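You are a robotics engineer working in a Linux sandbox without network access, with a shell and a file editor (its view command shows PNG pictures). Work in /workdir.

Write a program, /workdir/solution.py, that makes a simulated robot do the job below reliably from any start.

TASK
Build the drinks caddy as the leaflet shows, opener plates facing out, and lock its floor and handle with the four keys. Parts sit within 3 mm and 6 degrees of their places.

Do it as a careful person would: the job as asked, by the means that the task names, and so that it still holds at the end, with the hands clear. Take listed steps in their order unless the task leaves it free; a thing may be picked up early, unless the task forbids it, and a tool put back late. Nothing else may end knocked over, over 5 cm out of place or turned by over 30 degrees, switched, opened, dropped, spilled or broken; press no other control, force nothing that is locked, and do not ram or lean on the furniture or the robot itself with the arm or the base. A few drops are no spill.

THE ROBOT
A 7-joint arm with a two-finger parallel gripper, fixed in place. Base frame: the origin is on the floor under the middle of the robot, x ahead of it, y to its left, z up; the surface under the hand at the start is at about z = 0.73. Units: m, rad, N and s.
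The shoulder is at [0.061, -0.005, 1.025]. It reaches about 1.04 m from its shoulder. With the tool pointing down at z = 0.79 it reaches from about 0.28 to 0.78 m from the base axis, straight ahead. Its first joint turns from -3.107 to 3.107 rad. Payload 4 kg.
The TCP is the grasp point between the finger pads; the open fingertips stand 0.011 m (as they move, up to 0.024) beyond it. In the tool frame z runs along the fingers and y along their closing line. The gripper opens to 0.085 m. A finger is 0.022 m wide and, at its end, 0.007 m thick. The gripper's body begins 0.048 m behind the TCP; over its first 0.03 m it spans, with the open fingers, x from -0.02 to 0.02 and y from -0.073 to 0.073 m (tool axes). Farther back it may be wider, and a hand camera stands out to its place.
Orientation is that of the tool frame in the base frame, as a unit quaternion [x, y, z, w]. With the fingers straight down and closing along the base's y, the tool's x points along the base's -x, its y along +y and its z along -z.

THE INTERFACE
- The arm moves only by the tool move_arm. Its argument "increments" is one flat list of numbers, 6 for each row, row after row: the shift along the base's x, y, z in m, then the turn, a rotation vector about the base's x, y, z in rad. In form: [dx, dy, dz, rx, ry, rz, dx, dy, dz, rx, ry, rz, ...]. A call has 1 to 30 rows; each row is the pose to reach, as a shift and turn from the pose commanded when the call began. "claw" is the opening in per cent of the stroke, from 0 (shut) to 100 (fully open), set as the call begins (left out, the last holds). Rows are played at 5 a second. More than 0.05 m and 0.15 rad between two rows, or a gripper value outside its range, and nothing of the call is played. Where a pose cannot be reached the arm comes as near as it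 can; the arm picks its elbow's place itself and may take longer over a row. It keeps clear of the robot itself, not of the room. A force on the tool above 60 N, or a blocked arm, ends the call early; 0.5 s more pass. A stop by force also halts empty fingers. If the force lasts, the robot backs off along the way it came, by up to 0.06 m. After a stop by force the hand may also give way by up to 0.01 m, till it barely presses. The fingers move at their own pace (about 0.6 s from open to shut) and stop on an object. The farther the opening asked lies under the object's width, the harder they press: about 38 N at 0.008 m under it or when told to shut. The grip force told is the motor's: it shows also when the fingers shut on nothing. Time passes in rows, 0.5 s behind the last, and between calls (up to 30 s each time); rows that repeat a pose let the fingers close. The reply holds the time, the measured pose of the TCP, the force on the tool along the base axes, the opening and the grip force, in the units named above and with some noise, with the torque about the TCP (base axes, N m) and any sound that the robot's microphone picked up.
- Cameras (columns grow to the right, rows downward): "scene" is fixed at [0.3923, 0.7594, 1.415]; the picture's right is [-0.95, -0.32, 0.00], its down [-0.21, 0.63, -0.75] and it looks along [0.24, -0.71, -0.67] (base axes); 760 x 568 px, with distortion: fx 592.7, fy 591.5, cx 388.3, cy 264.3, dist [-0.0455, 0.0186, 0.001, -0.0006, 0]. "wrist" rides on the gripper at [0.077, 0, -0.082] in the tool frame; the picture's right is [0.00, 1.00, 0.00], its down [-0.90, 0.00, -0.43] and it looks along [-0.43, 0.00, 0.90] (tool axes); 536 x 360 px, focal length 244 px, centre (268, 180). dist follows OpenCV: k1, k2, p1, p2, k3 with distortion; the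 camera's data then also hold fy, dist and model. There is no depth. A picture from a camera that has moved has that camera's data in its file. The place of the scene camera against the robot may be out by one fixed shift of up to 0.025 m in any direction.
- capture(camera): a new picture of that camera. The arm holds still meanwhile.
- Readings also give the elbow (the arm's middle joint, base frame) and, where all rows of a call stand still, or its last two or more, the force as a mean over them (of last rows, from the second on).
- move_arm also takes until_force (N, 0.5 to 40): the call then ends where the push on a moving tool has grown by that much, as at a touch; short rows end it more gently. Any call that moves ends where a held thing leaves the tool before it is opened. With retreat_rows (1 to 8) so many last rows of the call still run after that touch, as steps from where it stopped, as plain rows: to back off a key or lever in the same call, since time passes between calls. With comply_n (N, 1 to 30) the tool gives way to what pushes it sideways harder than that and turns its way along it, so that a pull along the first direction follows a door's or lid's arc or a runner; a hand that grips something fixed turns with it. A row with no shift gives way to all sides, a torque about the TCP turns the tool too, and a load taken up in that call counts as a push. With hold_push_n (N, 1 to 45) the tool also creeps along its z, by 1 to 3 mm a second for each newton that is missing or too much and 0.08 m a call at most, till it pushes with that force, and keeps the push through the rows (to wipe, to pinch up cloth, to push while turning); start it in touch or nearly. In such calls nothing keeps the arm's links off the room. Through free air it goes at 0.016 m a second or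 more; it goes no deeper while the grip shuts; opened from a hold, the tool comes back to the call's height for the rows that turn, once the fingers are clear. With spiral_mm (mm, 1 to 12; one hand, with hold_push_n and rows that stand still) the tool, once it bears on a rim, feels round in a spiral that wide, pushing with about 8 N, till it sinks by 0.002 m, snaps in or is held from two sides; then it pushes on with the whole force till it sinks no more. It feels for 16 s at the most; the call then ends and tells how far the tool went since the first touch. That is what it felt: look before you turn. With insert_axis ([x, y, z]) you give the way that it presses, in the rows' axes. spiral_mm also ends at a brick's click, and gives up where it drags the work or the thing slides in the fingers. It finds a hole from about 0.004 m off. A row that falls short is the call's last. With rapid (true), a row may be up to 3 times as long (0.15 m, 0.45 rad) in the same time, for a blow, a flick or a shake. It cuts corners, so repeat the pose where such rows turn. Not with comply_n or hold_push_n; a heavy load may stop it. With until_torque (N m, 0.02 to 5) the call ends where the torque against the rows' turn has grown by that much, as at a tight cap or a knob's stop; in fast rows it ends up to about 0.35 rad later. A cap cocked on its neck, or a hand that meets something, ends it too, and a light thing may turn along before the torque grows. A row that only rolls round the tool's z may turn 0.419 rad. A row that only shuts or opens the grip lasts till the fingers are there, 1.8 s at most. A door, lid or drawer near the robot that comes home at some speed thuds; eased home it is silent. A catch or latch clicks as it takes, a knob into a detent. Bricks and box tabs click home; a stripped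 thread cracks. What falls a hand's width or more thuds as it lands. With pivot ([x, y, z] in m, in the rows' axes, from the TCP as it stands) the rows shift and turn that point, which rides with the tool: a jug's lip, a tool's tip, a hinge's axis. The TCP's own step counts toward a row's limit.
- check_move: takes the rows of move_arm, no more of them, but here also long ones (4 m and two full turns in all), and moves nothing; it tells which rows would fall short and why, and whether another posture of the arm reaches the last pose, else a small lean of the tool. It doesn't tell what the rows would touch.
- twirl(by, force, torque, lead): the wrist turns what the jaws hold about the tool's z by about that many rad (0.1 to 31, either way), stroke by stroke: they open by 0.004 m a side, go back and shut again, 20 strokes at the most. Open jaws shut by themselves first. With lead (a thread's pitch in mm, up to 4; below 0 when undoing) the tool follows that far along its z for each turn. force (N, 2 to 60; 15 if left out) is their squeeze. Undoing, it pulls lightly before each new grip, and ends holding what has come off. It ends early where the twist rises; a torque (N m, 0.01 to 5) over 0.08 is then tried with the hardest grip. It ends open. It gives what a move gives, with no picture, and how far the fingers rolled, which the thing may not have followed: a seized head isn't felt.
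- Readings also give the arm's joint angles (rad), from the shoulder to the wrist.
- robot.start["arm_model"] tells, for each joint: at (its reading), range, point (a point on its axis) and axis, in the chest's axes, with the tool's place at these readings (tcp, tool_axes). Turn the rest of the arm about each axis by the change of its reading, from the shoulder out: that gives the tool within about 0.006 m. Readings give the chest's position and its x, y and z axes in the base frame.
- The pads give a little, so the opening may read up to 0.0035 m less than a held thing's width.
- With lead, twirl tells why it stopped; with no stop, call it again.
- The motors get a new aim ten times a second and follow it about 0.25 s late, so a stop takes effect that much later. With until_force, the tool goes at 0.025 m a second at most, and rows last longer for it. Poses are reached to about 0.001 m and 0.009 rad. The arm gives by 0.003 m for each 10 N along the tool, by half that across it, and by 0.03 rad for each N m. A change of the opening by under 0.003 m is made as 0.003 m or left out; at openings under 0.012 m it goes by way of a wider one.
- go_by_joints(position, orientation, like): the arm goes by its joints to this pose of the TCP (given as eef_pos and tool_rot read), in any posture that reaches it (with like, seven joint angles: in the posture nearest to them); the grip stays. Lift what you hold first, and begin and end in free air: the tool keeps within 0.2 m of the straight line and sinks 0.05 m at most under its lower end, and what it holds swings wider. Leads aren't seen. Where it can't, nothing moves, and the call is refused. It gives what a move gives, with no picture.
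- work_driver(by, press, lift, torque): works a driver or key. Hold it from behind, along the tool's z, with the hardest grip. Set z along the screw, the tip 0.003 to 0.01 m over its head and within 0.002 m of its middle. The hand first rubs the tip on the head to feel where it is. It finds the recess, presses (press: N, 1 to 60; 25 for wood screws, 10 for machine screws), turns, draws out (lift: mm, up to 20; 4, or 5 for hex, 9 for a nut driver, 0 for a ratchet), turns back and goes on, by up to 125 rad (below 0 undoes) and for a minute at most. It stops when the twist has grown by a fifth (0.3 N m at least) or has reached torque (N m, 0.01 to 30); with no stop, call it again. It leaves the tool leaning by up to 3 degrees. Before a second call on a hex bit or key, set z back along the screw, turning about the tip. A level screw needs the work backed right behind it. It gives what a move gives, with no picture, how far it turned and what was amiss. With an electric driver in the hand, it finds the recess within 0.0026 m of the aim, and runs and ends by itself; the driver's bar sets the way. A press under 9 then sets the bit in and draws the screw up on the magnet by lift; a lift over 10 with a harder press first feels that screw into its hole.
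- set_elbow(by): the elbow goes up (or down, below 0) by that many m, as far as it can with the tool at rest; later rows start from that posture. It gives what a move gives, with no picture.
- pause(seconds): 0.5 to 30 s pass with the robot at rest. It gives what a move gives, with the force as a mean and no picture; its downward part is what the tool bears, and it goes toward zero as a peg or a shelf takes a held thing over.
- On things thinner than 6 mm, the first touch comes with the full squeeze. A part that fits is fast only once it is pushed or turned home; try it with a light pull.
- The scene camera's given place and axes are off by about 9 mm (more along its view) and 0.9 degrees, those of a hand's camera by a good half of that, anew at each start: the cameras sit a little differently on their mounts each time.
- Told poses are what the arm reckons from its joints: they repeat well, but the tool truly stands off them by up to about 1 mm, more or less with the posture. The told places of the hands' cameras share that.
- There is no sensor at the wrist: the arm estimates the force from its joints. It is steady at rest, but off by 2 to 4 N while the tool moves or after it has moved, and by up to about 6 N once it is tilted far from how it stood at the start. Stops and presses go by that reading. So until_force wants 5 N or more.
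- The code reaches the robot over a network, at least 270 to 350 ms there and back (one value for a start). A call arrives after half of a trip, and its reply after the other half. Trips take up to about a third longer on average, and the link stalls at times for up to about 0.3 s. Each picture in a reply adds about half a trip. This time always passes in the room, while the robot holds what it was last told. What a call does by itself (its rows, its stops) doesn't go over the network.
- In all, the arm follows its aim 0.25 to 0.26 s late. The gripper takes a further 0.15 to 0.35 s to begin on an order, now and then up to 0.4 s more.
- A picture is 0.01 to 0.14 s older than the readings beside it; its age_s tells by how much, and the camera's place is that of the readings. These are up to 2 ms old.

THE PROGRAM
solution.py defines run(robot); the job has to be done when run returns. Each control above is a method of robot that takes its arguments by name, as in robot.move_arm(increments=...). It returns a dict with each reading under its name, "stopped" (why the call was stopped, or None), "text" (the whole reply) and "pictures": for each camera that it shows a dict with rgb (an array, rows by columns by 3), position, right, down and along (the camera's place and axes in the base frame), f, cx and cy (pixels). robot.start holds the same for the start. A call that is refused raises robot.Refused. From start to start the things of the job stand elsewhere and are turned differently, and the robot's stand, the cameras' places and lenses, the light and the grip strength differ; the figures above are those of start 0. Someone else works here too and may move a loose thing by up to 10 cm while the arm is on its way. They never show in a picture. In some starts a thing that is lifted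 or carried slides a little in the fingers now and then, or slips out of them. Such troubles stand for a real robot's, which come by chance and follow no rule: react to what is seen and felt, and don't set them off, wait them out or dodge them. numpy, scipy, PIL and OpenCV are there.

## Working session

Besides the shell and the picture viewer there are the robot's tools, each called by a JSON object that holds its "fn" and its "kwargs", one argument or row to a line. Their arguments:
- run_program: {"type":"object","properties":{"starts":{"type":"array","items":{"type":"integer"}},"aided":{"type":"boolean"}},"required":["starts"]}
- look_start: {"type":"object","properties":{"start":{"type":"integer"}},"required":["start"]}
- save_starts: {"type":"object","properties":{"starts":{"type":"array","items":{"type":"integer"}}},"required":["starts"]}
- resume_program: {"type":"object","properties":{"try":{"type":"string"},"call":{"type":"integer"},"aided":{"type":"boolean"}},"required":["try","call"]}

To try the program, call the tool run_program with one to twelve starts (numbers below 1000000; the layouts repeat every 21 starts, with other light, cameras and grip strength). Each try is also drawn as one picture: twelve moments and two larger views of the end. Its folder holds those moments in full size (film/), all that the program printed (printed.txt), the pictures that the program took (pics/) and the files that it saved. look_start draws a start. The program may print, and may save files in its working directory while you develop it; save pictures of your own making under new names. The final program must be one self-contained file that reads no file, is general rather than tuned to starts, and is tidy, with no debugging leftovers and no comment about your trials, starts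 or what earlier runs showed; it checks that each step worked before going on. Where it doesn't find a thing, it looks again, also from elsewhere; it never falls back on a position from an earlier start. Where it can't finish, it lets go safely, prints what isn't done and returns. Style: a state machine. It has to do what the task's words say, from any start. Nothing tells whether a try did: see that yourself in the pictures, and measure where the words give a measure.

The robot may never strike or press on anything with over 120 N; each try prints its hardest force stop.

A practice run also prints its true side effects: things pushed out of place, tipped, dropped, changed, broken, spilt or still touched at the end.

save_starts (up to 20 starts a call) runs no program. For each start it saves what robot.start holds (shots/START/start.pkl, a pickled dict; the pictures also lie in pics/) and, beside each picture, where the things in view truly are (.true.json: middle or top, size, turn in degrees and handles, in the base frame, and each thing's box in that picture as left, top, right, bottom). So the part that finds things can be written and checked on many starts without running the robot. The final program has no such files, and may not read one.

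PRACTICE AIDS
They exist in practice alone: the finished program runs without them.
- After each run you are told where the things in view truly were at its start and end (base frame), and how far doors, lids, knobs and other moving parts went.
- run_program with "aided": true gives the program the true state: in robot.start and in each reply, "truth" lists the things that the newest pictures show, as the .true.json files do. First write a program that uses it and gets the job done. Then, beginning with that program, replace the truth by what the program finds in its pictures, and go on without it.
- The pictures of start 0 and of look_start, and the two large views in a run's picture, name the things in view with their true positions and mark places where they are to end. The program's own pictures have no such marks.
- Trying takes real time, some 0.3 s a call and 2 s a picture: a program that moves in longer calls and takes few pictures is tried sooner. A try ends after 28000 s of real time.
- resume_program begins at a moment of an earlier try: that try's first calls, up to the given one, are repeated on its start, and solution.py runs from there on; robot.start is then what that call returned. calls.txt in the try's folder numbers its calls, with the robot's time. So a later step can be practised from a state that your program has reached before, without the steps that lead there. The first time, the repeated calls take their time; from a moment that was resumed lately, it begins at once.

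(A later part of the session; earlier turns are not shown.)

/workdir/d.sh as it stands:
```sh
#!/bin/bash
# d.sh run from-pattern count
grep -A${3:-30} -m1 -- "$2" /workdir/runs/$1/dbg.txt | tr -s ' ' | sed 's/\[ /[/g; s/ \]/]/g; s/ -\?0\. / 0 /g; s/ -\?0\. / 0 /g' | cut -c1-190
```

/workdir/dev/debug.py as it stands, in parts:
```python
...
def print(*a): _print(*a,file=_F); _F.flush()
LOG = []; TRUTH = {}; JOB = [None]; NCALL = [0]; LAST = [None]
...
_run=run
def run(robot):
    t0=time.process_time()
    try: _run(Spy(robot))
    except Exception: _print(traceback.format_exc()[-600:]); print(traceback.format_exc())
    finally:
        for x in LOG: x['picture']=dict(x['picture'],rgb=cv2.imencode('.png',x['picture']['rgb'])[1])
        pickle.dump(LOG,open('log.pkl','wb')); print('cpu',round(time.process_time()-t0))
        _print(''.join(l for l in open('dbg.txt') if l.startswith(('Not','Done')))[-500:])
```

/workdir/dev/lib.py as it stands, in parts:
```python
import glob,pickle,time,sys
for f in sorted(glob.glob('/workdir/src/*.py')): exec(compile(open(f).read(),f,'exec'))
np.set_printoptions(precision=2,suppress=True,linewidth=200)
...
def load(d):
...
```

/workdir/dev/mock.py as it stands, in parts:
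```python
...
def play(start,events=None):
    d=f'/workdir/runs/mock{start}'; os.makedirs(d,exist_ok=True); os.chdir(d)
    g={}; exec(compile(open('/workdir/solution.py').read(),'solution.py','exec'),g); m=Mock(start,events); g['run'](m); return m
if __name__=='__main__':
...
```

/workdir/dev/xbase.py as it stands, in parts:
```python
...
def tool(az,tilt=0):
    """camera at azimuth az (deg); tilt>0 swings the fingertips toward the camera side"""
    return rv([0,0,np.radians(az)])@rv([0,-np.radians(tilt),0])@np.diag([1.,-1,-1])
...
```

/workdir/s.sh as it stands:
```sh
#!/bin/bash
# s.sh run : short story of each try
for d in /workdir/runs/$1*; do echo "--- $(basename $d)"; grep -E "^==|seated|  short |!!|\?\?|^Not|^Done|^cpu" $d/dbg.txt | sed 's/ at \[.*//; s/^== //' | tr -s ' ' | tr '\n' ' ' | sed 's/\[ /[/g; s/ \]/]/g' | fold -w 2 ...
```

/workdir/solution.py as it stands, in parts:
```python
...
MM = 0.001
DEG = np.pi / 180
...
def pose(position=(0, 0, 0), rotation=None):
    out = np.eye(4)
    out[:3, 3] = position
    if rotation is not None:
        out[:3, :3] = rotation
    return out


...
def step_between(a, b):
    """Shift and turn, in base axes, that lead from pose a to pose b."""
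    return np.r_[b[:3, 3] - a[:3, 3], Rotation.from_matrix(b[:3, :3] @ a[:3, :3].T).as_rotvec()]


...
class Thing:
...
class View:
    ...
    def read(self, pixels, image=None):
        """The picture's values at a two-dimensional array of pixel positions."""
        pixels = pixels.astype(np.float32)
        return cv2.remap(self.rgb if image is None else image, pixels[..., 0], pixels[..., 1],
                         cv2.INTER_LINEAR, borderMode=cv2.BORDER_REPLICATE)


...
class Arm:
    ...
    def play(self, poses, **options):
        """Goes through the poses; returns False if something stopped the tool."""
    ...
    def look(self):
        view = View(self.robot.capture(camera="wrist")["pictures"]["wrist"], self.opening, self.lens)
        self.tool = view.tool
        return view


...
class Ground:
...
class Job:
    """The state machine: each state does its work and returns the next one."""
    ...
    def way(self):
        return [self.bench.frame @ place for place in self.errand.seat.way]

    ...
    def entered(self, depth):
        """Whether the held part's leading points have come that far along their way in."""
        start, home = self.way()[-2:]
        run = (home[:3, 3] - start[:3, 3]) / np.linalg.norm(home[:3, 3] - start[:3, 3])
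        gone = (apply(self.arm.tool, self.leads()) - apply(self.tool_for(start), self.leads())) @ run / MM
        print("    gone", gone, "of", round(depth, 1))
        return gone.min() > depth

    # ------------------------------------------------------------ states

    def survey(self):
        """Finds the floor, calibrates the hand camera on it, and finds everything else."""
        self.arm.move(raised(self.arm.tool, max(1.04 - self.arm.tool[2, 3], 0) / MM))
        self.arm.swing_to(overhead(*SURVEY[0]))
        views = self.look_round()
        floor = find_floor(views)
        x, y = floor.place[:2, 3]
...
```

```bash
cd /workdir && ./s.sh 017; tail -22 runs/017_start47/dbg.txt | cut -c1-220
```

```text
--- 017_start35
left end: end  seated 0.9 0.91 145 [1. -0. 0.6 -0. -0. -0.3] right end: end  seated 0.91 0.92 147 [1. -1.2 0.8 -0.2 -0.1 0.2] left floor key: key  seated 0.95 0.93 32 [-0.7 -0.3 -0.7 0.2 -0. 0.2] right floor key: key  seated 0.93 0.92 45 [-0.4 0.6 -0. -0.2 0.7 0.1] far side: side  seated 0.92 0.82 157 [0.8 4.5 10.2 2.7 0. -0.5] near side: side  seated 0.98 0.88 162 [1. -3.3 7.5 1.6 -0.6 0.1] cross divider: cross divider  seated 0.97 0.97 165 [-0.3 -0. 0.7 0.1 0.3 -0.3] short divider: short divider  seated 0.97 0.97 72 [0. 0.4 -0.8 -0. -0.2 -0.2] handle's first end: handle  ?? caddy floor is 18 mm off the model: [0.547, 0.249, 0.742] yaw 84.0 tilt 0  ?? caddy end is 19 mm off the model: [0.555, 0.327, 0.836] yaw 84.0 tilt 0  ?? caddy side is 20 mm off the model: [0.619, 0.243, 0.79] yaw -6.0 tilt 0  ?? cross divider is 20 mm off the model: [0.548, 0.251, 0.802] yaw 84.0 tilt 0  ?? caddy end is 17 mm off the model: [0.538, 0.172, 0.836] yaw -96.0 tilt 0  ?? caddy side is 20 mm off the model: [0.476, 0.259, 0.79] yaw -6.0 tilt 0  ?? short divider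 is 20 mm off the model: [0.547, 0.251, 0.802] yaw -6.0 tilt 0  ?? caddy handle is 11 mm off the model: [0.536, 0.148, 0.91] yaw -96.0 tilt 3  ?? tusk key is 18 mm off the model: [0.537, 0.157, 0.753] yaw -96.0 tilt 0  ?? tusk key is 19 mm off the model: [0.557, 0.342, 0.753] yaw 84.0 tilt 0 !! trouble in check : the floor is not where it was Not done: the floor is not where it was cpu 15 
--- 017_start42
handle's spot on the table: handle  ?? caddy handle is 60 mm off the model: [0.783, 0.139, 0.739] yaw 84.0 tilt 0 !! trouble in approach : the handle is not where it was Not done: the handle is not where it was cpu 2 
--- 017_start47
handle's spot on the table: handle key's spot on the table: key key's spot on the table: key !! trouble in carry : the arm did not get to its pose (stopped in row 18: the held thing left the tool; the commanded pose is now the measured one) Not done: the arm did not get to its pose (stopped in row 18: the held thing left the tool; the commanded pose is now the measured one) cpu 2 
--- 017_start58
key's spot on the table: key left end: end  seated 0.86 0.9 166 [-0.2 2.3 1.9 0.7 0.1 0.1] right end: end  seated 0.83 0.88 150 [1. -2.8 1.8 -0.5 0.1 -0.2] left floor key: key  seated 0.91 0.92 44 [0.3 -0.3 0.4 -0. -0.1 0.1] right floor key: key  seated 0.94 0.92 30 [-1.1 -0.3 -1. -0.2 0.2 0.1] far side: side  seated 0.98 0.98 131 [0.8 -1.1 -1.1 -0.4 -0.6 0.] near side: side  seated 0.98 0.98 127 [-0. 0.7 -0.2 -0.2 -0.2 0.3] cross divider: cross divider  seated 0.99 0.99 156 [0.4 0.2 0.4 -0.2 -0.1 0.5] short divider: short divider  seated 0.93 0.97 90 [0.2 0.2 0.2 0. -0.3 0.3] handle's first end: handle  seated 0.96 0.94 260 [-0.1 -0.4 -1.2 -0.3 0.1 -0.5] handle: handle  ?? caddy end is 7 mm off the model: [0.525, 0.132, 0.836] yaw 87.0 tilt 4  ??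 caddy floor is 29 mm off the model: [0.521, 0.078, 0.742] yaw -93.0 tilt 0  ?? caddy end is 33 mm off the model: [0.526, 0.159, 0.836] yaw 87.0 tilt 2  ?? caddy side is 31 mm off the model: [0.45, 0.084, 0.79] yaw -3.0 tilt 0  ?? cross divider is 30 mm off the model: [0.522, 0.079, 0.802] yaw -94.0 tilt 0  ?? caddy end is 28 mm off the model: [0.517, 0.0, 0.836] yaw -94.0 tilt 0  ?? caddy side is 30 mm off the model: [0.594, 0.075, 0.79] yaw -3.0 tilt 0  ?? short divider is 30 mm off the model: [0.522, 0.079, 0.802] yaw -3.0 tilt 0  ?? caddy handle is 12 mm off the model: [0.52, 0.04, 0.909] yaw -93.0 tilt 3  ?? tusk key is 30 mm off the model: [0.527, 0.171, 0.753] yaw 87.0 tilt 0  ?? tusk key is 29 mm off the model: [0.515, -0.014, 0.753] yaw -94.0 tilt 0 !! trouble in check : the floor is not where it was Not done: the floor is not where it was cpu 17 
    [57] 100s move 4 [ 0.  0. 40.  0.  0. -0.]  -> [0.4857, 0.3536, 0.8128] R[0. 0. 0.] F[-0.2, 2.0, -0.4] T[-0.25, 0.08, -0.19] w20.0 el1.29 
    [58] picture 16
    refit key x1 score 0.94 n38 off [-0.33  2.67  0.    0.   -0.   -1.08]
  choose
== key's spot on the table: key at [0.505, 0.169, 0.73] merit 4.0 grip [ 0.    0.   54.88] z [ 0. -0. -1.]
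    [59] 102s move 1 [-0.22 -0.89 11.73 -0.    0.03  0.  ]  -> [0.4857, 0.3525, 0.8251] R[ 0.   0.  -0.2] F[1.6, 2.6, 0.1] T[-0.43, 0.28, -0.02] w20.0 el1.29 
    [60] 104s move 1 [0. 0. 0. 0. 0. 0.] c49 -> [0.4857, 0.3527, 0.8249] R[-0.  -0.   0.2] F[1.6, 2.6, 0.0] T[-0.42, 0.29, -0.02] w42.1 el1.29 
    [61] 108s move 16 [  19.4  -183.75   -0.07  -18.14   37.72 -108.76]  -> [0.505, 0.1696, 0.8249] R[ -18.1   37.7 -108.9] F[-0.3, -0.2, -2.8] T[-0.15, 0.06, 0.1] w42.1 el1.36 
    [62] picture 17
    refit key x1 score 0.98 n61 off [-0.8   0.28 -0.03 -0.    0.   -0.17]
    [63] 110s move 1 [-0.54  0.47 -0.01  0.    0.   -0.  ]  -> [0.505, 0.1697, 0.8249] R[0.  0.  0.1] F[-0.2, -0.2, -2.8] T[-0.16, 0.08, 0.09] w42.1 el1.36 
  take
    [64] 112s move 8 [  0.   0. -40.   0.   0.   0.] u12 -> [0.5048, 0.1697, 0.7843] R[-0.1  0.  -0. ] F[1.3, 2.2, -2.2] T[-0.55, 0.19, -0.02] w42.1 el1.34 
    [65] 114s move 1 [0. 0. 0. 0. 0. 0.] c0 -> [0.5048, 0.1698, 0.7844] R[ 0.1 -0.   0. ] F[1.3, 2.2, -2.1] T[-0.54, 0.18, -0.02] w28.1 el1.34 
  lift
    [66] 116s move 3 [ 0.  0. 35. -0.  0.  0.]  -> [0.5044, 0.1703, 0.8196] R[-0.1  0.  -0. ] F[-1.6, 2.5, -1.8] T[-0.49, -0.25, 0.01] w28.1 el1.36 
  carry
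    [67] 117s move 1 [-0.19  0.44 19.92 -0.05  0.01  0.05]  -> [0.5047, 0.1699, 0.8396] R[ 0.1 -0.1  0. ] F[-0.9, 3.0, -2.4] T[-0.54, -0.01, -0.03] w28.1 el1.36 
    [68] 121s move 18 [-56.54 -81.92   0.     0.05   0.07 131.96]  -> [0.4482, 0.0886, 0.8397] R[ -0.6   0.1 131.7] F[0.2, 2.5, -2.2] T[-0.46, 0.02, 0.05] w0.0 el1.38 stopped in row 18: the held thing left the tool; the 
!! trouble in carry : the arm did not get to its pose (stopped in row 18: the held thing left the tool; the commanded pose is now the measured one)
Not done: the arm did not get to its pose (stopped in row 18: the held thing left the tool; the commanded pose is now the measured one)
cpu 2
```

```bash
cd /workdir && ./d.sh 017_start35 "== handle's first" 90
```

```text
== handle's first end: handle at [0.675, 0.085, 0.73] merit 8.4 grip [-36.15 0 27.77] z [0.42 0 -0.91]
 [215] 405s move 2 [-0.29 0.25 79.72 0.28 0.01 0.02] -> [0.5495, 0.2669, 0.9675] R[0.1 -0.1 -0.1] F[-0.6, 2.0, -0.5] T[0.03, 0.03, -0.05] w14.8 el1.37 
 [216] 406s move 1 [0. 0 0 0 0 0.] c45 -> [0.5485, 0.2674, 0.9668] R[0. 0.2 0.] F[-0.7, 1.8, -0.4] T[-0.04, 0.11, 0.08] w37.9 el1.37 
 [217] 408s move 6 [123.83 -218.48 -0.14 9.65 -0.76 3.15] -> [0.6729, 0.048, 0.9668] R[9.7 -1.1 3.7] F[1.3, 0.9, 0.9] T[0.02, 0.29, 0.04] w37.9 el1.30 
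 [218] 410s move 4 [0.06 0.27 -169.19 -0.02 0.1 -0.13] -> [0.6741, 0.0492, 0.798] R[0. 0.2 -0.1] F[-0.1, 1.0, 1.4] T[-0.04, 0.12, -0.08] w37.9 el1.24 
 [219] picture 57
 refit handle x1 score 0.98 n295 off [-0.59 0.16 -0.2 0 0 -0.44]
 [220] 412s move 1 [-0.77 -0.66 -0.07 -0.02 0.05 -0.53] -> [0.6725, 0.0483, 0.7974] R[0. 0.1 -0.6] F[0.5, 1.6, 1.5] T[-0.24, 0.26, -0.05] w37.9 el1.24 
 take
 [221] 414s move 8 [0. 0 -40. 0 0 0.] u12 -> [0.6719, 0.0482, 0.7575] R[0. 0 0.] F[0.0, 1.5, 2.8] T[-0.32, -0.01, -0.04] w37.9 el1.22 
 [222] 416s move 1 [0. 0 0 0 0 0.] c0 -> [0.6717, 0.0484, 0.7574] R[0. 0 0.] F[0.1, 1.1, 2.5] T[-0.2, 0.12, -0.08] w26.0 el1.22 
 lift
 [223] 417s move 3 [0. 0 35. 0 0 -0.] -> [0.6722, 0.0483, 0.7928] R[-0.2 0 -0.] F[-0.2, 0.7, -2.0] T[0.11, 0.13, -0.13] w26.0 el1.24 
 carry
 [224] 419s move 7 [-0.13 0.01 197.83 -0.08 0 0.04] -> [0.6717, 0.0494, 0.9904] R[0.1 0 0.2] F[1.3, 0.3, -1.9] T[0.25, 0.4, 0.14] w26.0 el1.31 
 [225] 421s move 6 [-152.89 -68.62 0.03 0.13 -0.01 -2.69] -> [0.5185, -0.0204, 0.9902] R[0. -0.3 -3.] F[0.2, 1.5, -1.7] T[0.02, 0.16, -0.02] w26.0 el1.39 
 [226] picture 58
 slid? 0.96 0.83 [-1.7 -0.04 1.87 0 0.26 0.17]
 refit_hold handle x1 score 0.96 n183 off [-0.09 -0.1 -0.04 0 -0.05 0.21]
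 [227] 423s move 2 [0.33 0.19 -59.96 0.08 0.09 0.26] -> [0.5197, -0.0196, 0.9295] R[0. 0.5 0.1] F[1.6, 0.4, 2.2] T[-0.13, 0.38, -0.07] w26.0 el1.38 
 align
 [228] picture 59
 slid? 0.93 0.94 [-0.03 -0.07 -0.29 0 -1.52 0.07]
 refit_hold handle x1 score 0.93 n184 off [0.02 -0.07 0.03 0 -0.02 0.07]
 refit floor x9 score 0.87 n127 off [-0.81 0.26 0.02 0 -0.01 -0.31]
 [229] 425s move 1 [-0.1 14.15 0.31 0.05 -0.06 -0.16] -> [0.519, -0.0061, 0.931] R[-0.1 -0.1 -0.] F[1.5, -0.4, 0.2] T[0.19, 0.42, 0.08] w26.0 el1.38 
 [230] 426s move 1 [-0. 0.21 0.4 0 0 -0.] -> [0.5193, -0.0054, 0.9305] R[0.1 0.1 0.] F[1.8, -0.2, 0.6] T[0.2, 0.52, 0.09] w26.0 el1.38 
 [231] picture 60
 slid? 0.94 0.93 [-0.09 -0.01 -0.33 0 -1.44 0.01]
 refit_hold handle x1 score 0.94 n183 off [-0.01 -0.02 0.01 0 -0.03 0.02]
 refit floor x9 score 0.93 n177 off [-0.05 0.04 0.16 0 -0.01 0.02]
 [232] 427s move 1 [0.16 -0.15 -0.01 0 0 -0.] -> [0.5193, -0.0054, 0.9306] R[-0.1 -0.1 -0.] F[1.6, -0.2, 0.7] T[0.19, 0.49, 0.07] w26.0 el1.38 
 insert
 [233] 434s move 30 [1.63 14.91 0 0 0 0.] u10 -> [0.5212, 0.0093, 0.9304] R[0.1 -0.2 -0.1] F[0.9, -0.2, -1.0] T[-0.13, 0.18, 0.02] w26.0 el1.38 
 [234] picture 61
 slid? 0.92 0.9 [-0.11 0 -0.25 0 -1.47 -0.02]
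 refit_hold handle x1 score 0.92 n183 off [-0.02 -0.02 0 0 -0.03 -0.]
 refit floor x9 score 0.93 n223 off [0.2 0.15 0.27 0 0.01 0.14]
 gone [14.54] of 9
 [235] 440s move 23 [11.91 109.35 0.12 0.01 0.07 0.02] u10 -> [0.5333, 0.1181, 0.9311] R[0.1 0.2 0.1] F[-1.0, -1.5, -2.1] T[-0.24, 0.02, -0.06] w26.0 el1.38 
 gone [124.35] of 121.5
 release
 [236] 442s move 1 [0. 0 0 0 0 0.] c41 -> [0.5329, 0.1189, 0.931] R[0.1 -0.1 -0.] F[-0.2, 2.2, 0.8] T[-0.16, 0.14, 0.1] w34.9 el1.38 
 [237] 443s move 3 [0. 0 40. 0 0 -0.] -> [0.533, 0.1183, 0.9713] R[-0.1 -0.1 -0.] F[-0.1, -0.4, -0.9] T[0.31, -0.03, 0.14] w34.9 el1.39 
 check
 ?? caddy floor is 18 mm off the model: [0.547, 0.249, 0.742] yaw 84.0 tilt 0
 ?? caddy end is 19 mm off the model: [0.555, 0.327, 0.836] yaw 84.0 tilt 0
 ?? caddy side is 20 mm off the model: [0.619, 0.243, 0.79] yaw -6.0 tilt 0
 ?? cross divider is 20 mm off the model: [0.548, 0.251, 0.802] yaw 84.0 tilt 0
 ?? caddy end is 17 mm off the model: [0.538, 0.172, 0.836] yaw -96.0 tilt 0
 ?? caddy side is 20 mm off the model: [0.476, 0.259, 0.79] yaw -6.0 tilt 0
 ?? short divider is 20 mm off the model: [0.547, 0.251, 0.802] yaw -6.0 tilt 0
 ?? caddy handle is 11 mm off the model: [0.536, 0.148, 0.91] yaw -96.0 tilt 3
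 ?? tusk key is 18 mm off the model: [0.537, 0.157, 0.753] yaw -96.0 tilt 0
 ?? tusk key is 19 mm off the model: [0.557, 0.342, 0.753] yaw 84.0 tilt 0
 [238] picture 62
!! trouble in check : the floor is not where it was
Not done: the floor is not where it was
cpu 15
```

```bash
cd /workdir && ./d.sh 017_start58 "== handle's first" 90 | tail -68 | cut -c1-150; cat dev/show.py; cd dev; python show.py 017_start35 61r 62r
```

```text
 refit_hold handle x1 score 0.99 n191 off [-0.02 -0.07 -0.04 -0.01 -0.01 0.03]
 refit floor x9 score 0.91 n144 off [-0.83 0.29 -0.02 0 0 -0.47]
 [246] 419s move 1 [-1.54 14.4 -0.07 0.08 0 -0.45] -> [0.5052, -0.1911, 0.9309] R[0.1 0 -0.3] F[0.1, -1.2, 0.8] T[0.41, -0.14, 0.15] w25.9 el1.35 
 [247] 420s move 1 [0.38 -0.12 0.38 0 0 -0.] -> [0.5051, -0.1914, 0.9307] R[-0.1 0.1 -0.1] F[-0.6, -1.5, 0.3] T[0.38, -0.18, 0.03] w25.9 el1.35 
 [248] picture 64
 slid? 0.99 0.97 [0.22 0.02 -0.16 0 -0.25 -0.01]
 refit_hold handle x1 score 0.99 n191 off [-0.01 0.01 -0.02 0 0 -0.01]
 refit floor x9 score 0.91 n199 off [-0.18 -0.04 0.17 0.01 -0.01 -0.]
 [249] 422s move 1 [0.22 -0.22 0.2 0 0 0.] -> [0.5061, -0.1914, 0.9313] R[0. 0 0.] F[-1.8, -1.5, -0.4] T[0.51, -0.23, 0.13] w25.9 el1.35 
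 insert
 [250] 428s move 30 [0.92 14.97 0 0 0 0.] u10 -> [0.507, -0.1761, 0.9311] R[0.3 -0.1 -0.2] F[-3.7, -3.8, -0.8] T[0.59, -0.63, -0.11] w25.9 el1.35 
 [251] picture 65
 slid? 0.99 0.99 [0.18 0.04 -0.09 0 -0.52 -0.07]
 refit_hold handle x1 score 0.99 n191 off [-0.15 0.04 0.06 0 -0.12 -0.06]
 refit floor x9 score 0.95 n236 off [-0.76 0.11 0.12 0.01 0 0.22]
 gone [15.54] of 9
 [252] 434s move 23 [6.69 109.62 0.04 -0.07 0.03 0.05] u10 -> [0.5138, -0.0673, 0.931] R[0. 0 0.] F[0.3, -2.7, 0.1] T[0.37, -0.15, -0.03] w25.9 el1.38
 gone [125.41] of 121.5
 release
 [253] 436s move 1 [0. 0 0 0 0 0.] c41 -> [0.5137, -0.0675, 0.931] R[0.2 0 -0.1] F[0.4, -2.7, 0.9] T[0.39, -0.14, -0.03] w35.1 el1.38 
 [254] 437s move 3 [0. 0 40. 0 0 -0.] -> [0.5135, -0.0672, 0.9714] R[-0.1 -0.1 -0.] F[-1.7, -0.5, -2.1] T[0.38, -0.27, -0.13] w35.1 el1.39 
 check
 [255] picture 66
 refit floor x9 score 0.87 n595 off [0.64 0.02 0.99 0.01 -0.03 0.17]
 seated 0.96 0.94 260 [-0.1 -0.4 -1.2 -0.3 0.1 -0.5]
 truth floor [0.519, 0.047, 0.742] -93.0 t0: end[78, -1, 0]/-0/t0 side[1, 71, 24]/-90/t0 cross divider[1, -2, 48]/-180/t0 end[-78, 0, 0]/-180/t0 side[
 choose
== handle: handle at [0.516, -0.031, 0.903] merit 8.4 grip [47.83 0 28.66] z [0.17 0 -0.98]
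 [256] 439s move 1 [-0.05 -0.53 20.43 0.18 0.05 -0.05] -> [0.5131, -0.0677, 0.9917] R[-0.1 0.1 0.1] F[-1.0, 0.2, -0.3] T[0.1, -0.18, 0.1] w35.1 el1.39
 [257] 440s move 1 [0. 0 0 0 0 0.] c45 -> [0.5133, -0.0677, 0.9916] R[0. 0 0.] F[-1.1, 0.3, -0.1] T[0.09, -0.19, 0.09] w38.3 el1.39 
 [258] 442s move 3 [4.76 84.55 -0.01 -15.05 0.86 0.52] -> [0.5186, 0.0163, 0.9923] R[-15.1 0.5 0.6] F[-0.6, -0.9, 0.1] T[0.38, -0.11, 0.05] w38.3 el1.
 [259] 443s move 1 [-0.14 0.19 -20.19 0.03 0.12 -0.05] -> [0.5184, 0.0172, 0.9712] R[0.4 0.9 0.1] F[-0.3, -0.7, 0.0] T[0.38, -0.02, 0.13] w38.3 el1.40
 [260] picture 67
 refit floor x9 score 0.87 n763 off [1.57 -0.06 0.75 0.02 0.03 -0.11]
 refit handle x1 score 0.97 n171 off [-0.37 -0.45 -0.59 0 0 -0.45]
 [261] 445s move 1 [0.73 -0.5 0.14 -0.1 -0.15 -0.53] -> [0.5187, 0.0167, 0.9714] R[-0.5 -0.4 -0.5] F[-1.1, -2.4, -0.6] T[0.66, -0.27, 0.26] w38.3 el1.
 [262] 446s move 1 [0.08 -0.06 0.08 0 0 0.] -> [0.5186, 0.0167, 0.9712] R[0. 0.2 0.] F[-1.0, -2.5, -0.6] T[0.67, -0.27, 0.24] w38.3 el1.41 
 take
 [263] 448s move 8 [0. 0 -40. 0 0 0.] u12 -> [0.5187, 0.0166, 0.9314] R[0. 0 0.] F[0.1, 0.2, 0.7] T[0.22, 0.07, 0.39] w38.1 el1.40 
 [264] 450s move 1 [0. 0 0 0 0 0.] c0 -> [0.5187, 0.0167, 0.9318] R[-0.1 0 -0.5] F[-0.2, -0.4, 0.3] T[0.36, -0.14, 0.31] w25.9 el1.40 
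 align
 [265] picture 68
 slid? 0.96 0.95 [0.53 -0.19 2.71 0 1.34 -0.05]
 refit_hold handle x1 score 0.96 n132 off [0.27 -0.1 0.07 -0.01 -0.04 -0.16]
 refit floor x9 score 0.87 n830 off [-0.16 -0.09 0.81 0.02 0.03 0.02]
 [266] 452s move 2 [1.19 29.49 -0.01 -0.03 -0.11 0.08] -> [0.5199, 0.0458, 0.9324] R[-0. -0.4 0.5] F[-1.3, -2.9, 1.4] T[0.56, -0.13, 0.03] w25.9 el1.4
 [267] 453s move 1 [0. 0.12 -0.15 0 0 -0.] -> [0.5199, 0.0455, 0.9324] R[0.2 0 0.] F[-1.1, -2.8, 1.3] T[0.57, -0.1, 0.04] w25.9 el1.40 
 [268] picture 69
 slid? 0.91 0.93 [0.64 0.01 0.45 0 1.7 -0.09]
 refit_hold handle x1 score 0.91 n159 off [0.2 -0.01 0.04 0 -0.01 -0.1]
 refit floor x9 score 0.93 n730 off [0.46 0.09 0.14 0 -0.01 0.04]
 [269] 455s move 1 [0.08 0.4 -0.33 0 0 -0.] -> [0.5204, 0.0468, 0.9316] R[-0.2 0 -0.1] F[-1.2, -2.2, 0.8] T[0.4, -0.07, -0.03] w25.9 el1.40 
 insert
 [270] 461s move 30 [0.89 15.98 0 0 0 0.] u10 -> [0.5208, 0.0621, 0.9309] R[0.2 0 0.] F[-1.7, -3.8, 1.4] T[0.54, -0.26, -0.03] w25.9 el1.40 
 ?? caddy end is 7 mm off the model: [0.525, 0.132, 0.836] yaw 87.0 tilt 4
 [271] picture 70
 slid? 0.96 0.94 [-0.53 -0.19 2.18 0 -0.22 0.01]
 refit_hold handle x1 score 0.96 n108 off [0.05 -0.08 0.04 0 0.01 0.]
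 refit floor x9 score 0.64 n576 off [1.19 -0.24 0.53 0.01 0 0.18]
 gone [14.72] of 10
 [272] 464s move 7 [1.91 33.05 0.19 -0.03 0.02 0.01] u10 -> [0.5228, 0.0943, 0.9314] R[0. 0 -0.2] F[-1.1, -6.3, 2.7] T[0.66, -0.39, -0.06] w25.9 el1.4
 gone [46.93] of 45.5
 release
 [273] 466s move 1 [0. 0 0 0 0 0.] c41 -> [0.523, 0.096, 0.9314] R[0. 0.2 0.] F[-1.3, -2.0, 0.7] T[0.48, -0.33, 0.12] w35.1 el1.40 
 [274] 467s move 3 [0. 0 40. 0 0 0.] -> [0.5229, 0.0956, 0.9717] R[-0. -0.2 -0.] F[-1.0, -0.4, -0.6] T[0.22, -0.08, 0.0] w35.1 el1.40 
 check
 ?? caddy floor is 29 mm off the model: [0.521, 0.078, 0.742] yaw -93.0 tilt 0
 ?? caddy end is 33 mm off the model: [0.526, 0.159, 0.836] yaw 87.0 tilt 2
from lib import *
def entries(run):
    L=pickle.load(open(f"/workdir/runs/{run}"+'/log.pkl','rb')) if '/' not in run else pickle.load(open(run,'rb'))
    for x in L: x['picture']['rgb']=cv2.imdecode(x['picture']['rgb'],1)
    return L
def view_of(x):
    ln=Lens(); ln.mount=x['mount']; ln.zoom=x.get('zoom',1); return View(x['picture'],x['opening'],ln)
def things_of(x,key='after'): return [Thing(k,p) for k,p,b in x.get(key) or x['things']]
if __name__=='__main__':
    run=sys.argv[1]; L=entries(run+'/' if 0 else run); ims=[]; sc=2 if len(sys.argv)<=6 else 1
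    for a in sys.argv[2:]:
        x=L[int(a.rstrip('rb'))]; v=view_of(x)
        ims.append(draw(v,[] if a[-1]=='r' else things_of(x,'things' if a[-1]=='b' else 'after'),sc=sc))
    sheet(ims)
```

View /workdir/pics/a.png

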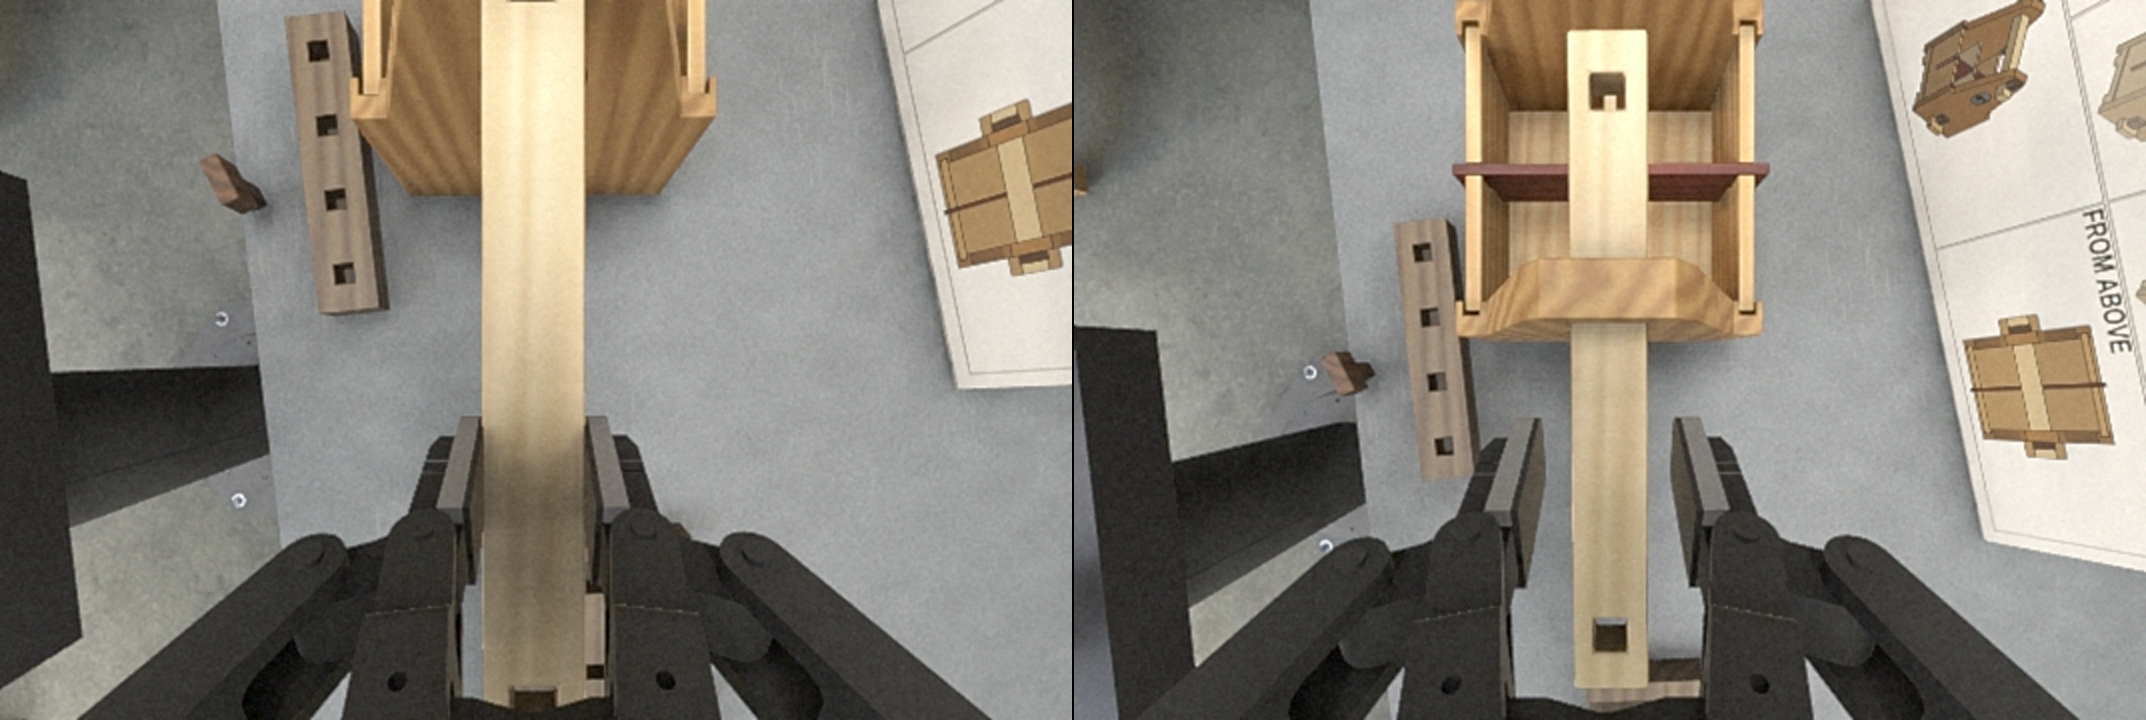

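```bash
cd /workdir/dev; python show.py 017_start58 69r 70r 71r 66r
```

```text
(no output)
```

View /workdir/pics/a.png

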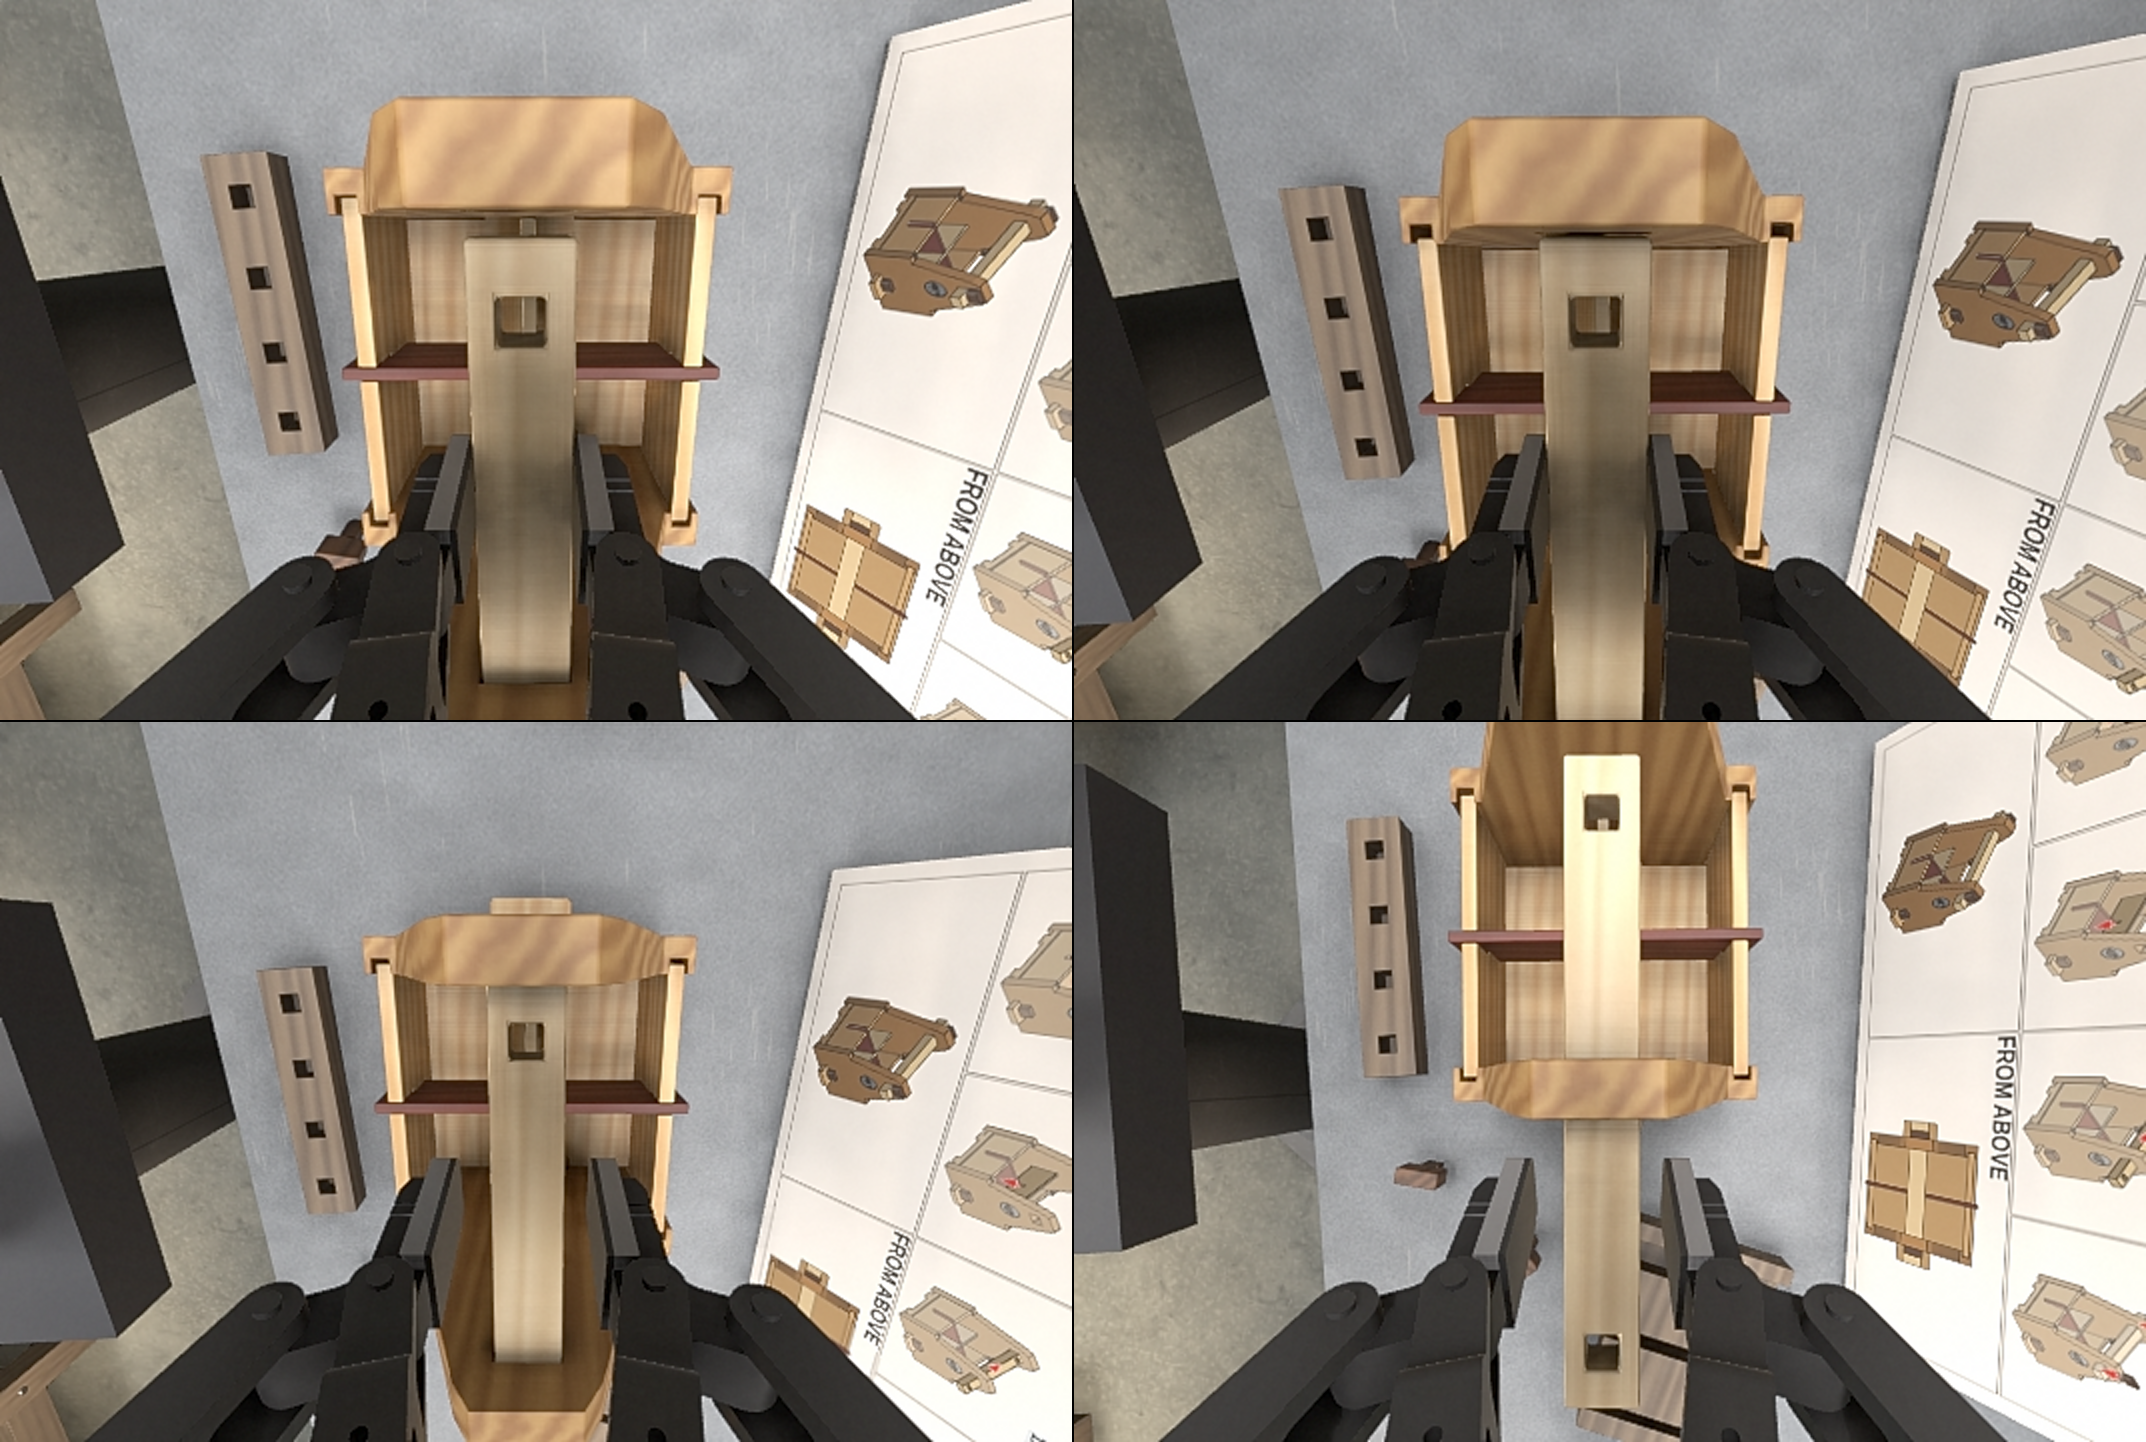

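```bash
cd /workdir && cat dev/xbase.py | head -50; cat dev/x3.py | head -30
```

```text
import numpy as np, pickle
from scipy.spatial.transform import Rotation as Rot
CAMP=np.array([0.077,0,-0.082])
CAMR=np.array([[0,1,0],[-0.9026,0,-0.4305],[-0.4305,0,0.9026]]).T
def unit(v): v=np.array(v,float); return v/np.linalg.norm(v)
def rv(v): return Rot.from_rotvec(v).as_matrix()
def tool(az,tilt=0):
    """camera at azimuth az (deg); tilt>0 swings the fingertips toward the camera side"""
    return rv([0,0,np.radians(az)])@rv([0,-np.radians(tilt),0])@np.diag([1.,-1,-1])
class A:
    def __init__(s,robot):
        s.r=robot; s.last=robot.start; s.log=[]; s.truth=robot.start.get('truth'); s.sync()
    def sync(s):
        s.p=np.array(s.last['eef_pos']); s.R=Rot.from_quat(s.last['tool_rot']).as_matrix()
    def rows(s,poses,**kw):
        for k in range(0,len(poses),30):
            part=poses[k:k+30]
            rows=[np.r_[p-s.p,Rot.from_matrix(R@s.R.T).as_rotvec()] for p,R in part]
            s.last=s.r.move_arm(increments=[float(x) for x in np.ravel(rows)],**kw)
            s.p,s.R=part[-1]
            if s.last['stopped'] or np.linalg.norm(s.p-s.last['eef_pos'])>0.004:
                print('STOP',s.p,s.last['text']); s.sync(); break
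        return s.last
    def go(s,p,R=None,step=0.045,rs=0.14,hold=0,**kw):
        p=np.array(p,float); R=s.R if R is None else R
        d=p-s.p; w=Rot.from_matrix(R@s.R.T).as_rotvec()
        n=max(1,int(np.ceil(max(np.linalg.norm(d)/step,np.linalg.norm(w)/rs))))
        return s.rows([(s.p+d*(i+1)/n,rv(w*(i+1)/n)@s.R) for i in range(n)]+[(p,R)]*hold,**kw)
    def joints(s,p,R):
        q1=np.arctan2(p[1],p[0]-0.06); az=np.arctan2(R[1,0],R[0,0])
        like=[q1,0.6,0,1.3,0,1.1,(az-q1+np.pi)%(2*np.pi)-np.pi]
        s.last=s.r.go_by_joints(position=[float(x) for x in p],orientation=[float(x) for x in Rot.from_matrix(R).as_quat()],like=[float(x) for x in like])
        print('joints',s.last['text']); s.sync()
    def cap(s,cam='wrist'):
        r=s.r.capture(camera=cam); d=dict(s.last); d.update(r); s.log.append(d); s.truth=r.get('truth'); return r
    def save(s):
        pickle.dump(s.log,open('log.pkl','wb'))
    def view(s,target,az,tilt,dist,safe=1.0):
        R=tool(az,tilt); al=R@CAMR[:,2]
        p=np.array(target)-al*dist-R@CAMP
        if safe and (p[2]<safe or s.p[2]<safe):
            s.go([s.p[0],s.p[1],max(s.p[2],safe)]); s.go([p[0],p[1],max(p[2],safe)],R)
        r=s.go(p,R,hold=1); print(len(s.log),r['time_s'],np.round(p,4),r['eef_pos'],r['elbow'],r['joint angles']); s.cap()

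WIGGLE=0.0
def _fit(self,view,t,seeds=(0,),axis=(1,0,0),span=6):
    best=None; p0=t.place.copy()
    for d in seeds:
        t.place=pose(np.multiply(axis,d*MM))@p0
        f=Fit([view],[t],self.others(t),t.place,[4,4,0.5,0.03,0.03,3],{0:span,1:6,5:4})
        if best is None or f.score>best[0]: best=(f.score,f.moved()[0].place,f.count)
    t.place=best[1]
    print('    fit',t.kind,round(best[0],2),best[2],'moved',to_step(inv(p0)@t.place)/Fit.UNIT,'rel',to_step(inv(self.errand.seat.home)@inv(self.frame)@t.place)/Fit.UNIT if t.kind=='end' else '')
    LOG[-1]['after']=[(t.kind,t.place.copy(),t in self.built) for t in self.things]
_align=Job.align
def align(self):
    JOB[0]=self
    if self.errand.part.kind!='end': return _align(self)
    e=self.errand; part=e.part; arm=self.arm; floor=self.built[0]
    view=arm.look(); self.refit_hold(view); _fit(self,view,floor)
    arm.settle(self.tool_for(self.way()[0]),self.lead())
    arm.feel(-UP,[11,18],[4,0.6],6)
    self.check_hold()
    arm.set_opening(26)
    view=arm.look(); _fit(self,view,floor); 
    part.place=on_table(*part.place[:2,3],heading(part.place))
    _fit(self,view,part)
    hold=inv(view.tool)@part.place
    arm.set_opening(0)
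    home=self.frame@e.seat.home
    off=to_step(inv(home)@part.place)/Fit.UNIT
    print('   hold y',hold[1,3]/MM,'rot',to_step(hold@e.grip.tool)/Fit.UNIT)
    def at(x,y,z=0.4): return pose(home[:3,:3]@(np.array([x-off[0],y-off[1],z])*MM))@arm.aim
```

```bash
cd /workdir && cat > build.py <<'E'
"""python build.py [final] [resume RUN PIC [done=N]] [extra.py ...]"""
import glob,sys,re,pickle,base64
s=''.join(open(f).read() for f in sorted(glob.glob('/workdir/src/*.py')))
if 'final' not in sys.argv:
    body=s[s.index('# ------------------------------------------------------------ states'):s.index('\ndef run(')]
    s+='\nSTATES=%r\n'%re.findall(r'    def (\w+)\(self\)',body)+open('/workdir/dev/debug.py').read()
    if 'resume' in sys.argv:
        i=sys.argv.index('resume'); x=pickle.load(open(f'/workdir/runs/{sys.argv[i+1]}/log.pkl','rb'))[int(sys.argv[i+2])]
        d=dict(things=[(k,p.tolist(),b) for k,p,b in x.get('after') or x['things']],mount=x['mount'].tolist(),zoom=float(x['zoom']),part=x['part'],seat=x['seat'],state=x['state'])
        s+=f'RESUME={d!r}\n'+open('/workdir/dev/resume.py').read(); print('picture was call',x['call'],x['state'],x['seat'])
    for a in sys.argv[1:]:
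        if a.endswith('.py'): s+=open(a).read()
open('/workdir/solution.py','w').write(s); compile(s,'solution.py','exec'); print(s.count('\n'),'lines')
E
cat > dev/resume.py <<'E'
def _resume(self):
    """resume just after a check or leave picture"""
    JOB[0]=self; R=RESUME; b=self.bench
    LOG.extend([dict(picture=dict(rgb=np.zeros((2,2,3),np.uint8)))]*9)
    b.things=[Thing(k,np.array(p)) for k,p,_ in R['things']]
    b.built=[t for t,x in zip(b.things,R['things']) if x[2]]
    b.ground=Ground()
    self.arm.lens.mount=np.array(R['mount']); self.arm.lens.zoom=R['zoom']
    if R['state']=='check':
        if b.things[R['part']] not in b.built: b.built.append(b.things[R['part']])
        while b.steps.pop(0)[0].name!=R['seat']: pass
    return self.choose
Job.survey=_resume
E
cat > dev/x5.py <<'E'
def _lean():
    T=[t for t in LAST[0] if t['name']=='caddy end']; fl=[t for t in LAST[0] if t['name']=='caddy floor']; h=[t for t in LAST[0] if t['name']=='caddy handle']
    return ' '.join(f"{t['name'][6]}{t['centre']}t{t['tilt']}" for t in T+fl+h)
def _insert(self):
    start,home=self.way()[-2:]; axes=start[:3,:3]; entry=self.arm.aim
    def go(rows): self.arm.play([pose(axes@np.array(r)*MM)@entry for r in rows],until_force=10)
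    for y,z in [(0,0),(0,0.7),(0,1.4),(0,2.1),(0,-0.7),(0,-1.4),(0.7,0.7),(-0.7,0.7),(0.7,0),(-0.7,0),(0,0.7),(0,0)]:
        go([(0,y,z)]*2+[(d,y,z) for d in range(2,15,2)]); self.arm.look()
        print('X',y,z,(axes.T@(self.arm.tool[:3,3]-entry[:3,3])/MM).round(1),(step_between(entry,self.arm.tool)[3:]@axes/DEG).round(2),_lean())
        go([(d,y,z) for d in (10,5,0)])
Job.insert=_insert
E
python build.py resume 017_start58 66 dev/x5.py
```

```text
picture was call 255 check handle's first end
1609 lines
```

{"fn": "resume_program", "kwargs": {
  "try": "017_start58",
  "call": 254,
  "aided": true
}}

```text
start 58: the program ran to its end; ended at 506 s after 49 calls; force stops 0; side effects: caddy handle is still touched; picture: runs/018_start58/film.png
truly, at the start (base frame, m): caddy floor middle [0.52, 0.049, 0.742], turned -91.0 degrees; caddy end middle [0.592, 0.328, 0.844], turned 85.0 degrees; caddy side middle [0.596, 0.384, 0.774], turned -95.0 degrees; cross divider middle [0.601, 0.436, 0.762], turned -95.0 degrees; caddy end middle [0.576, -0.167, 0.844], turned -111.0 degrees; caddy side middle [0.556, -0.22, 0.774], turned -111.0 degrees; short divider middle [0.537, -0.268, 0.762], turned -111.0 degrees; caddy handle middle [0.637, 0.151, 0.739], turned 87.0 degrees; tusk key middle [0.413, 0.238, 0.751], turned 57.0 degrees; tusk key middle [0.452, -0.14, 0.751], turned -149.0 degrees; tusk key middle [0.397, -0.222, 0.751], turned 28.0 degrees; tusk key middle [0.413, -0.096, 0.751], turned -128.0 degrees; board rack middle [0.557, -0.216, 0.743], turned -111.0 degrees; caddy leaflet middle [0.793, -0.023, 0.863], turned -96.0 degrees; key block middle [0.368, 0.07, 0.742], turned -90.0 degrees
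truly, at the end (base frame, m): caddy floor middle [0.52, 0.05, 0.743], turned -93.0 degrees; caddy end middle [0.525, 0.128, 0.836], turned 87.0 degrees; caddy side middle [0.449, 0.054, 0.791], turned -3.0 degrees; cross divider middle [0.521, 0.051, 0.803], turned -93.0 degrees; caddy end middle [0.515, -0.035, 0.836], turned -93.0 degrees; caddy side middle [0.592, 0.046, 0.791], turned -3.0 degrees; short divider middle [0.521, 0.05, 0.803], turned -3.0 degrees; caddy handle middle [0.517, 0.003, 0.912], turned -93.0 degrees; tusk key middle [0.525, 0.143, 0.754], turned 87.0 degrees; tusk key middle [0.452, -0.14, 0.751], turned -149.0 degrees; tusk key middle [0.388, -0.086, 0.751], turned -103.0 degrees; key block middle [0.368, 0.07, 0.742], turned -90.0 degrees; caddy leaflet middle [0.793, -0.023, 0.863], turned -96.0 degrees; board rack middle [0.557, -0.216, 0.743], turned -111.0 degrees; end rack middle [0.596, 0.38, 0.743], turned -95.0 degrees
```

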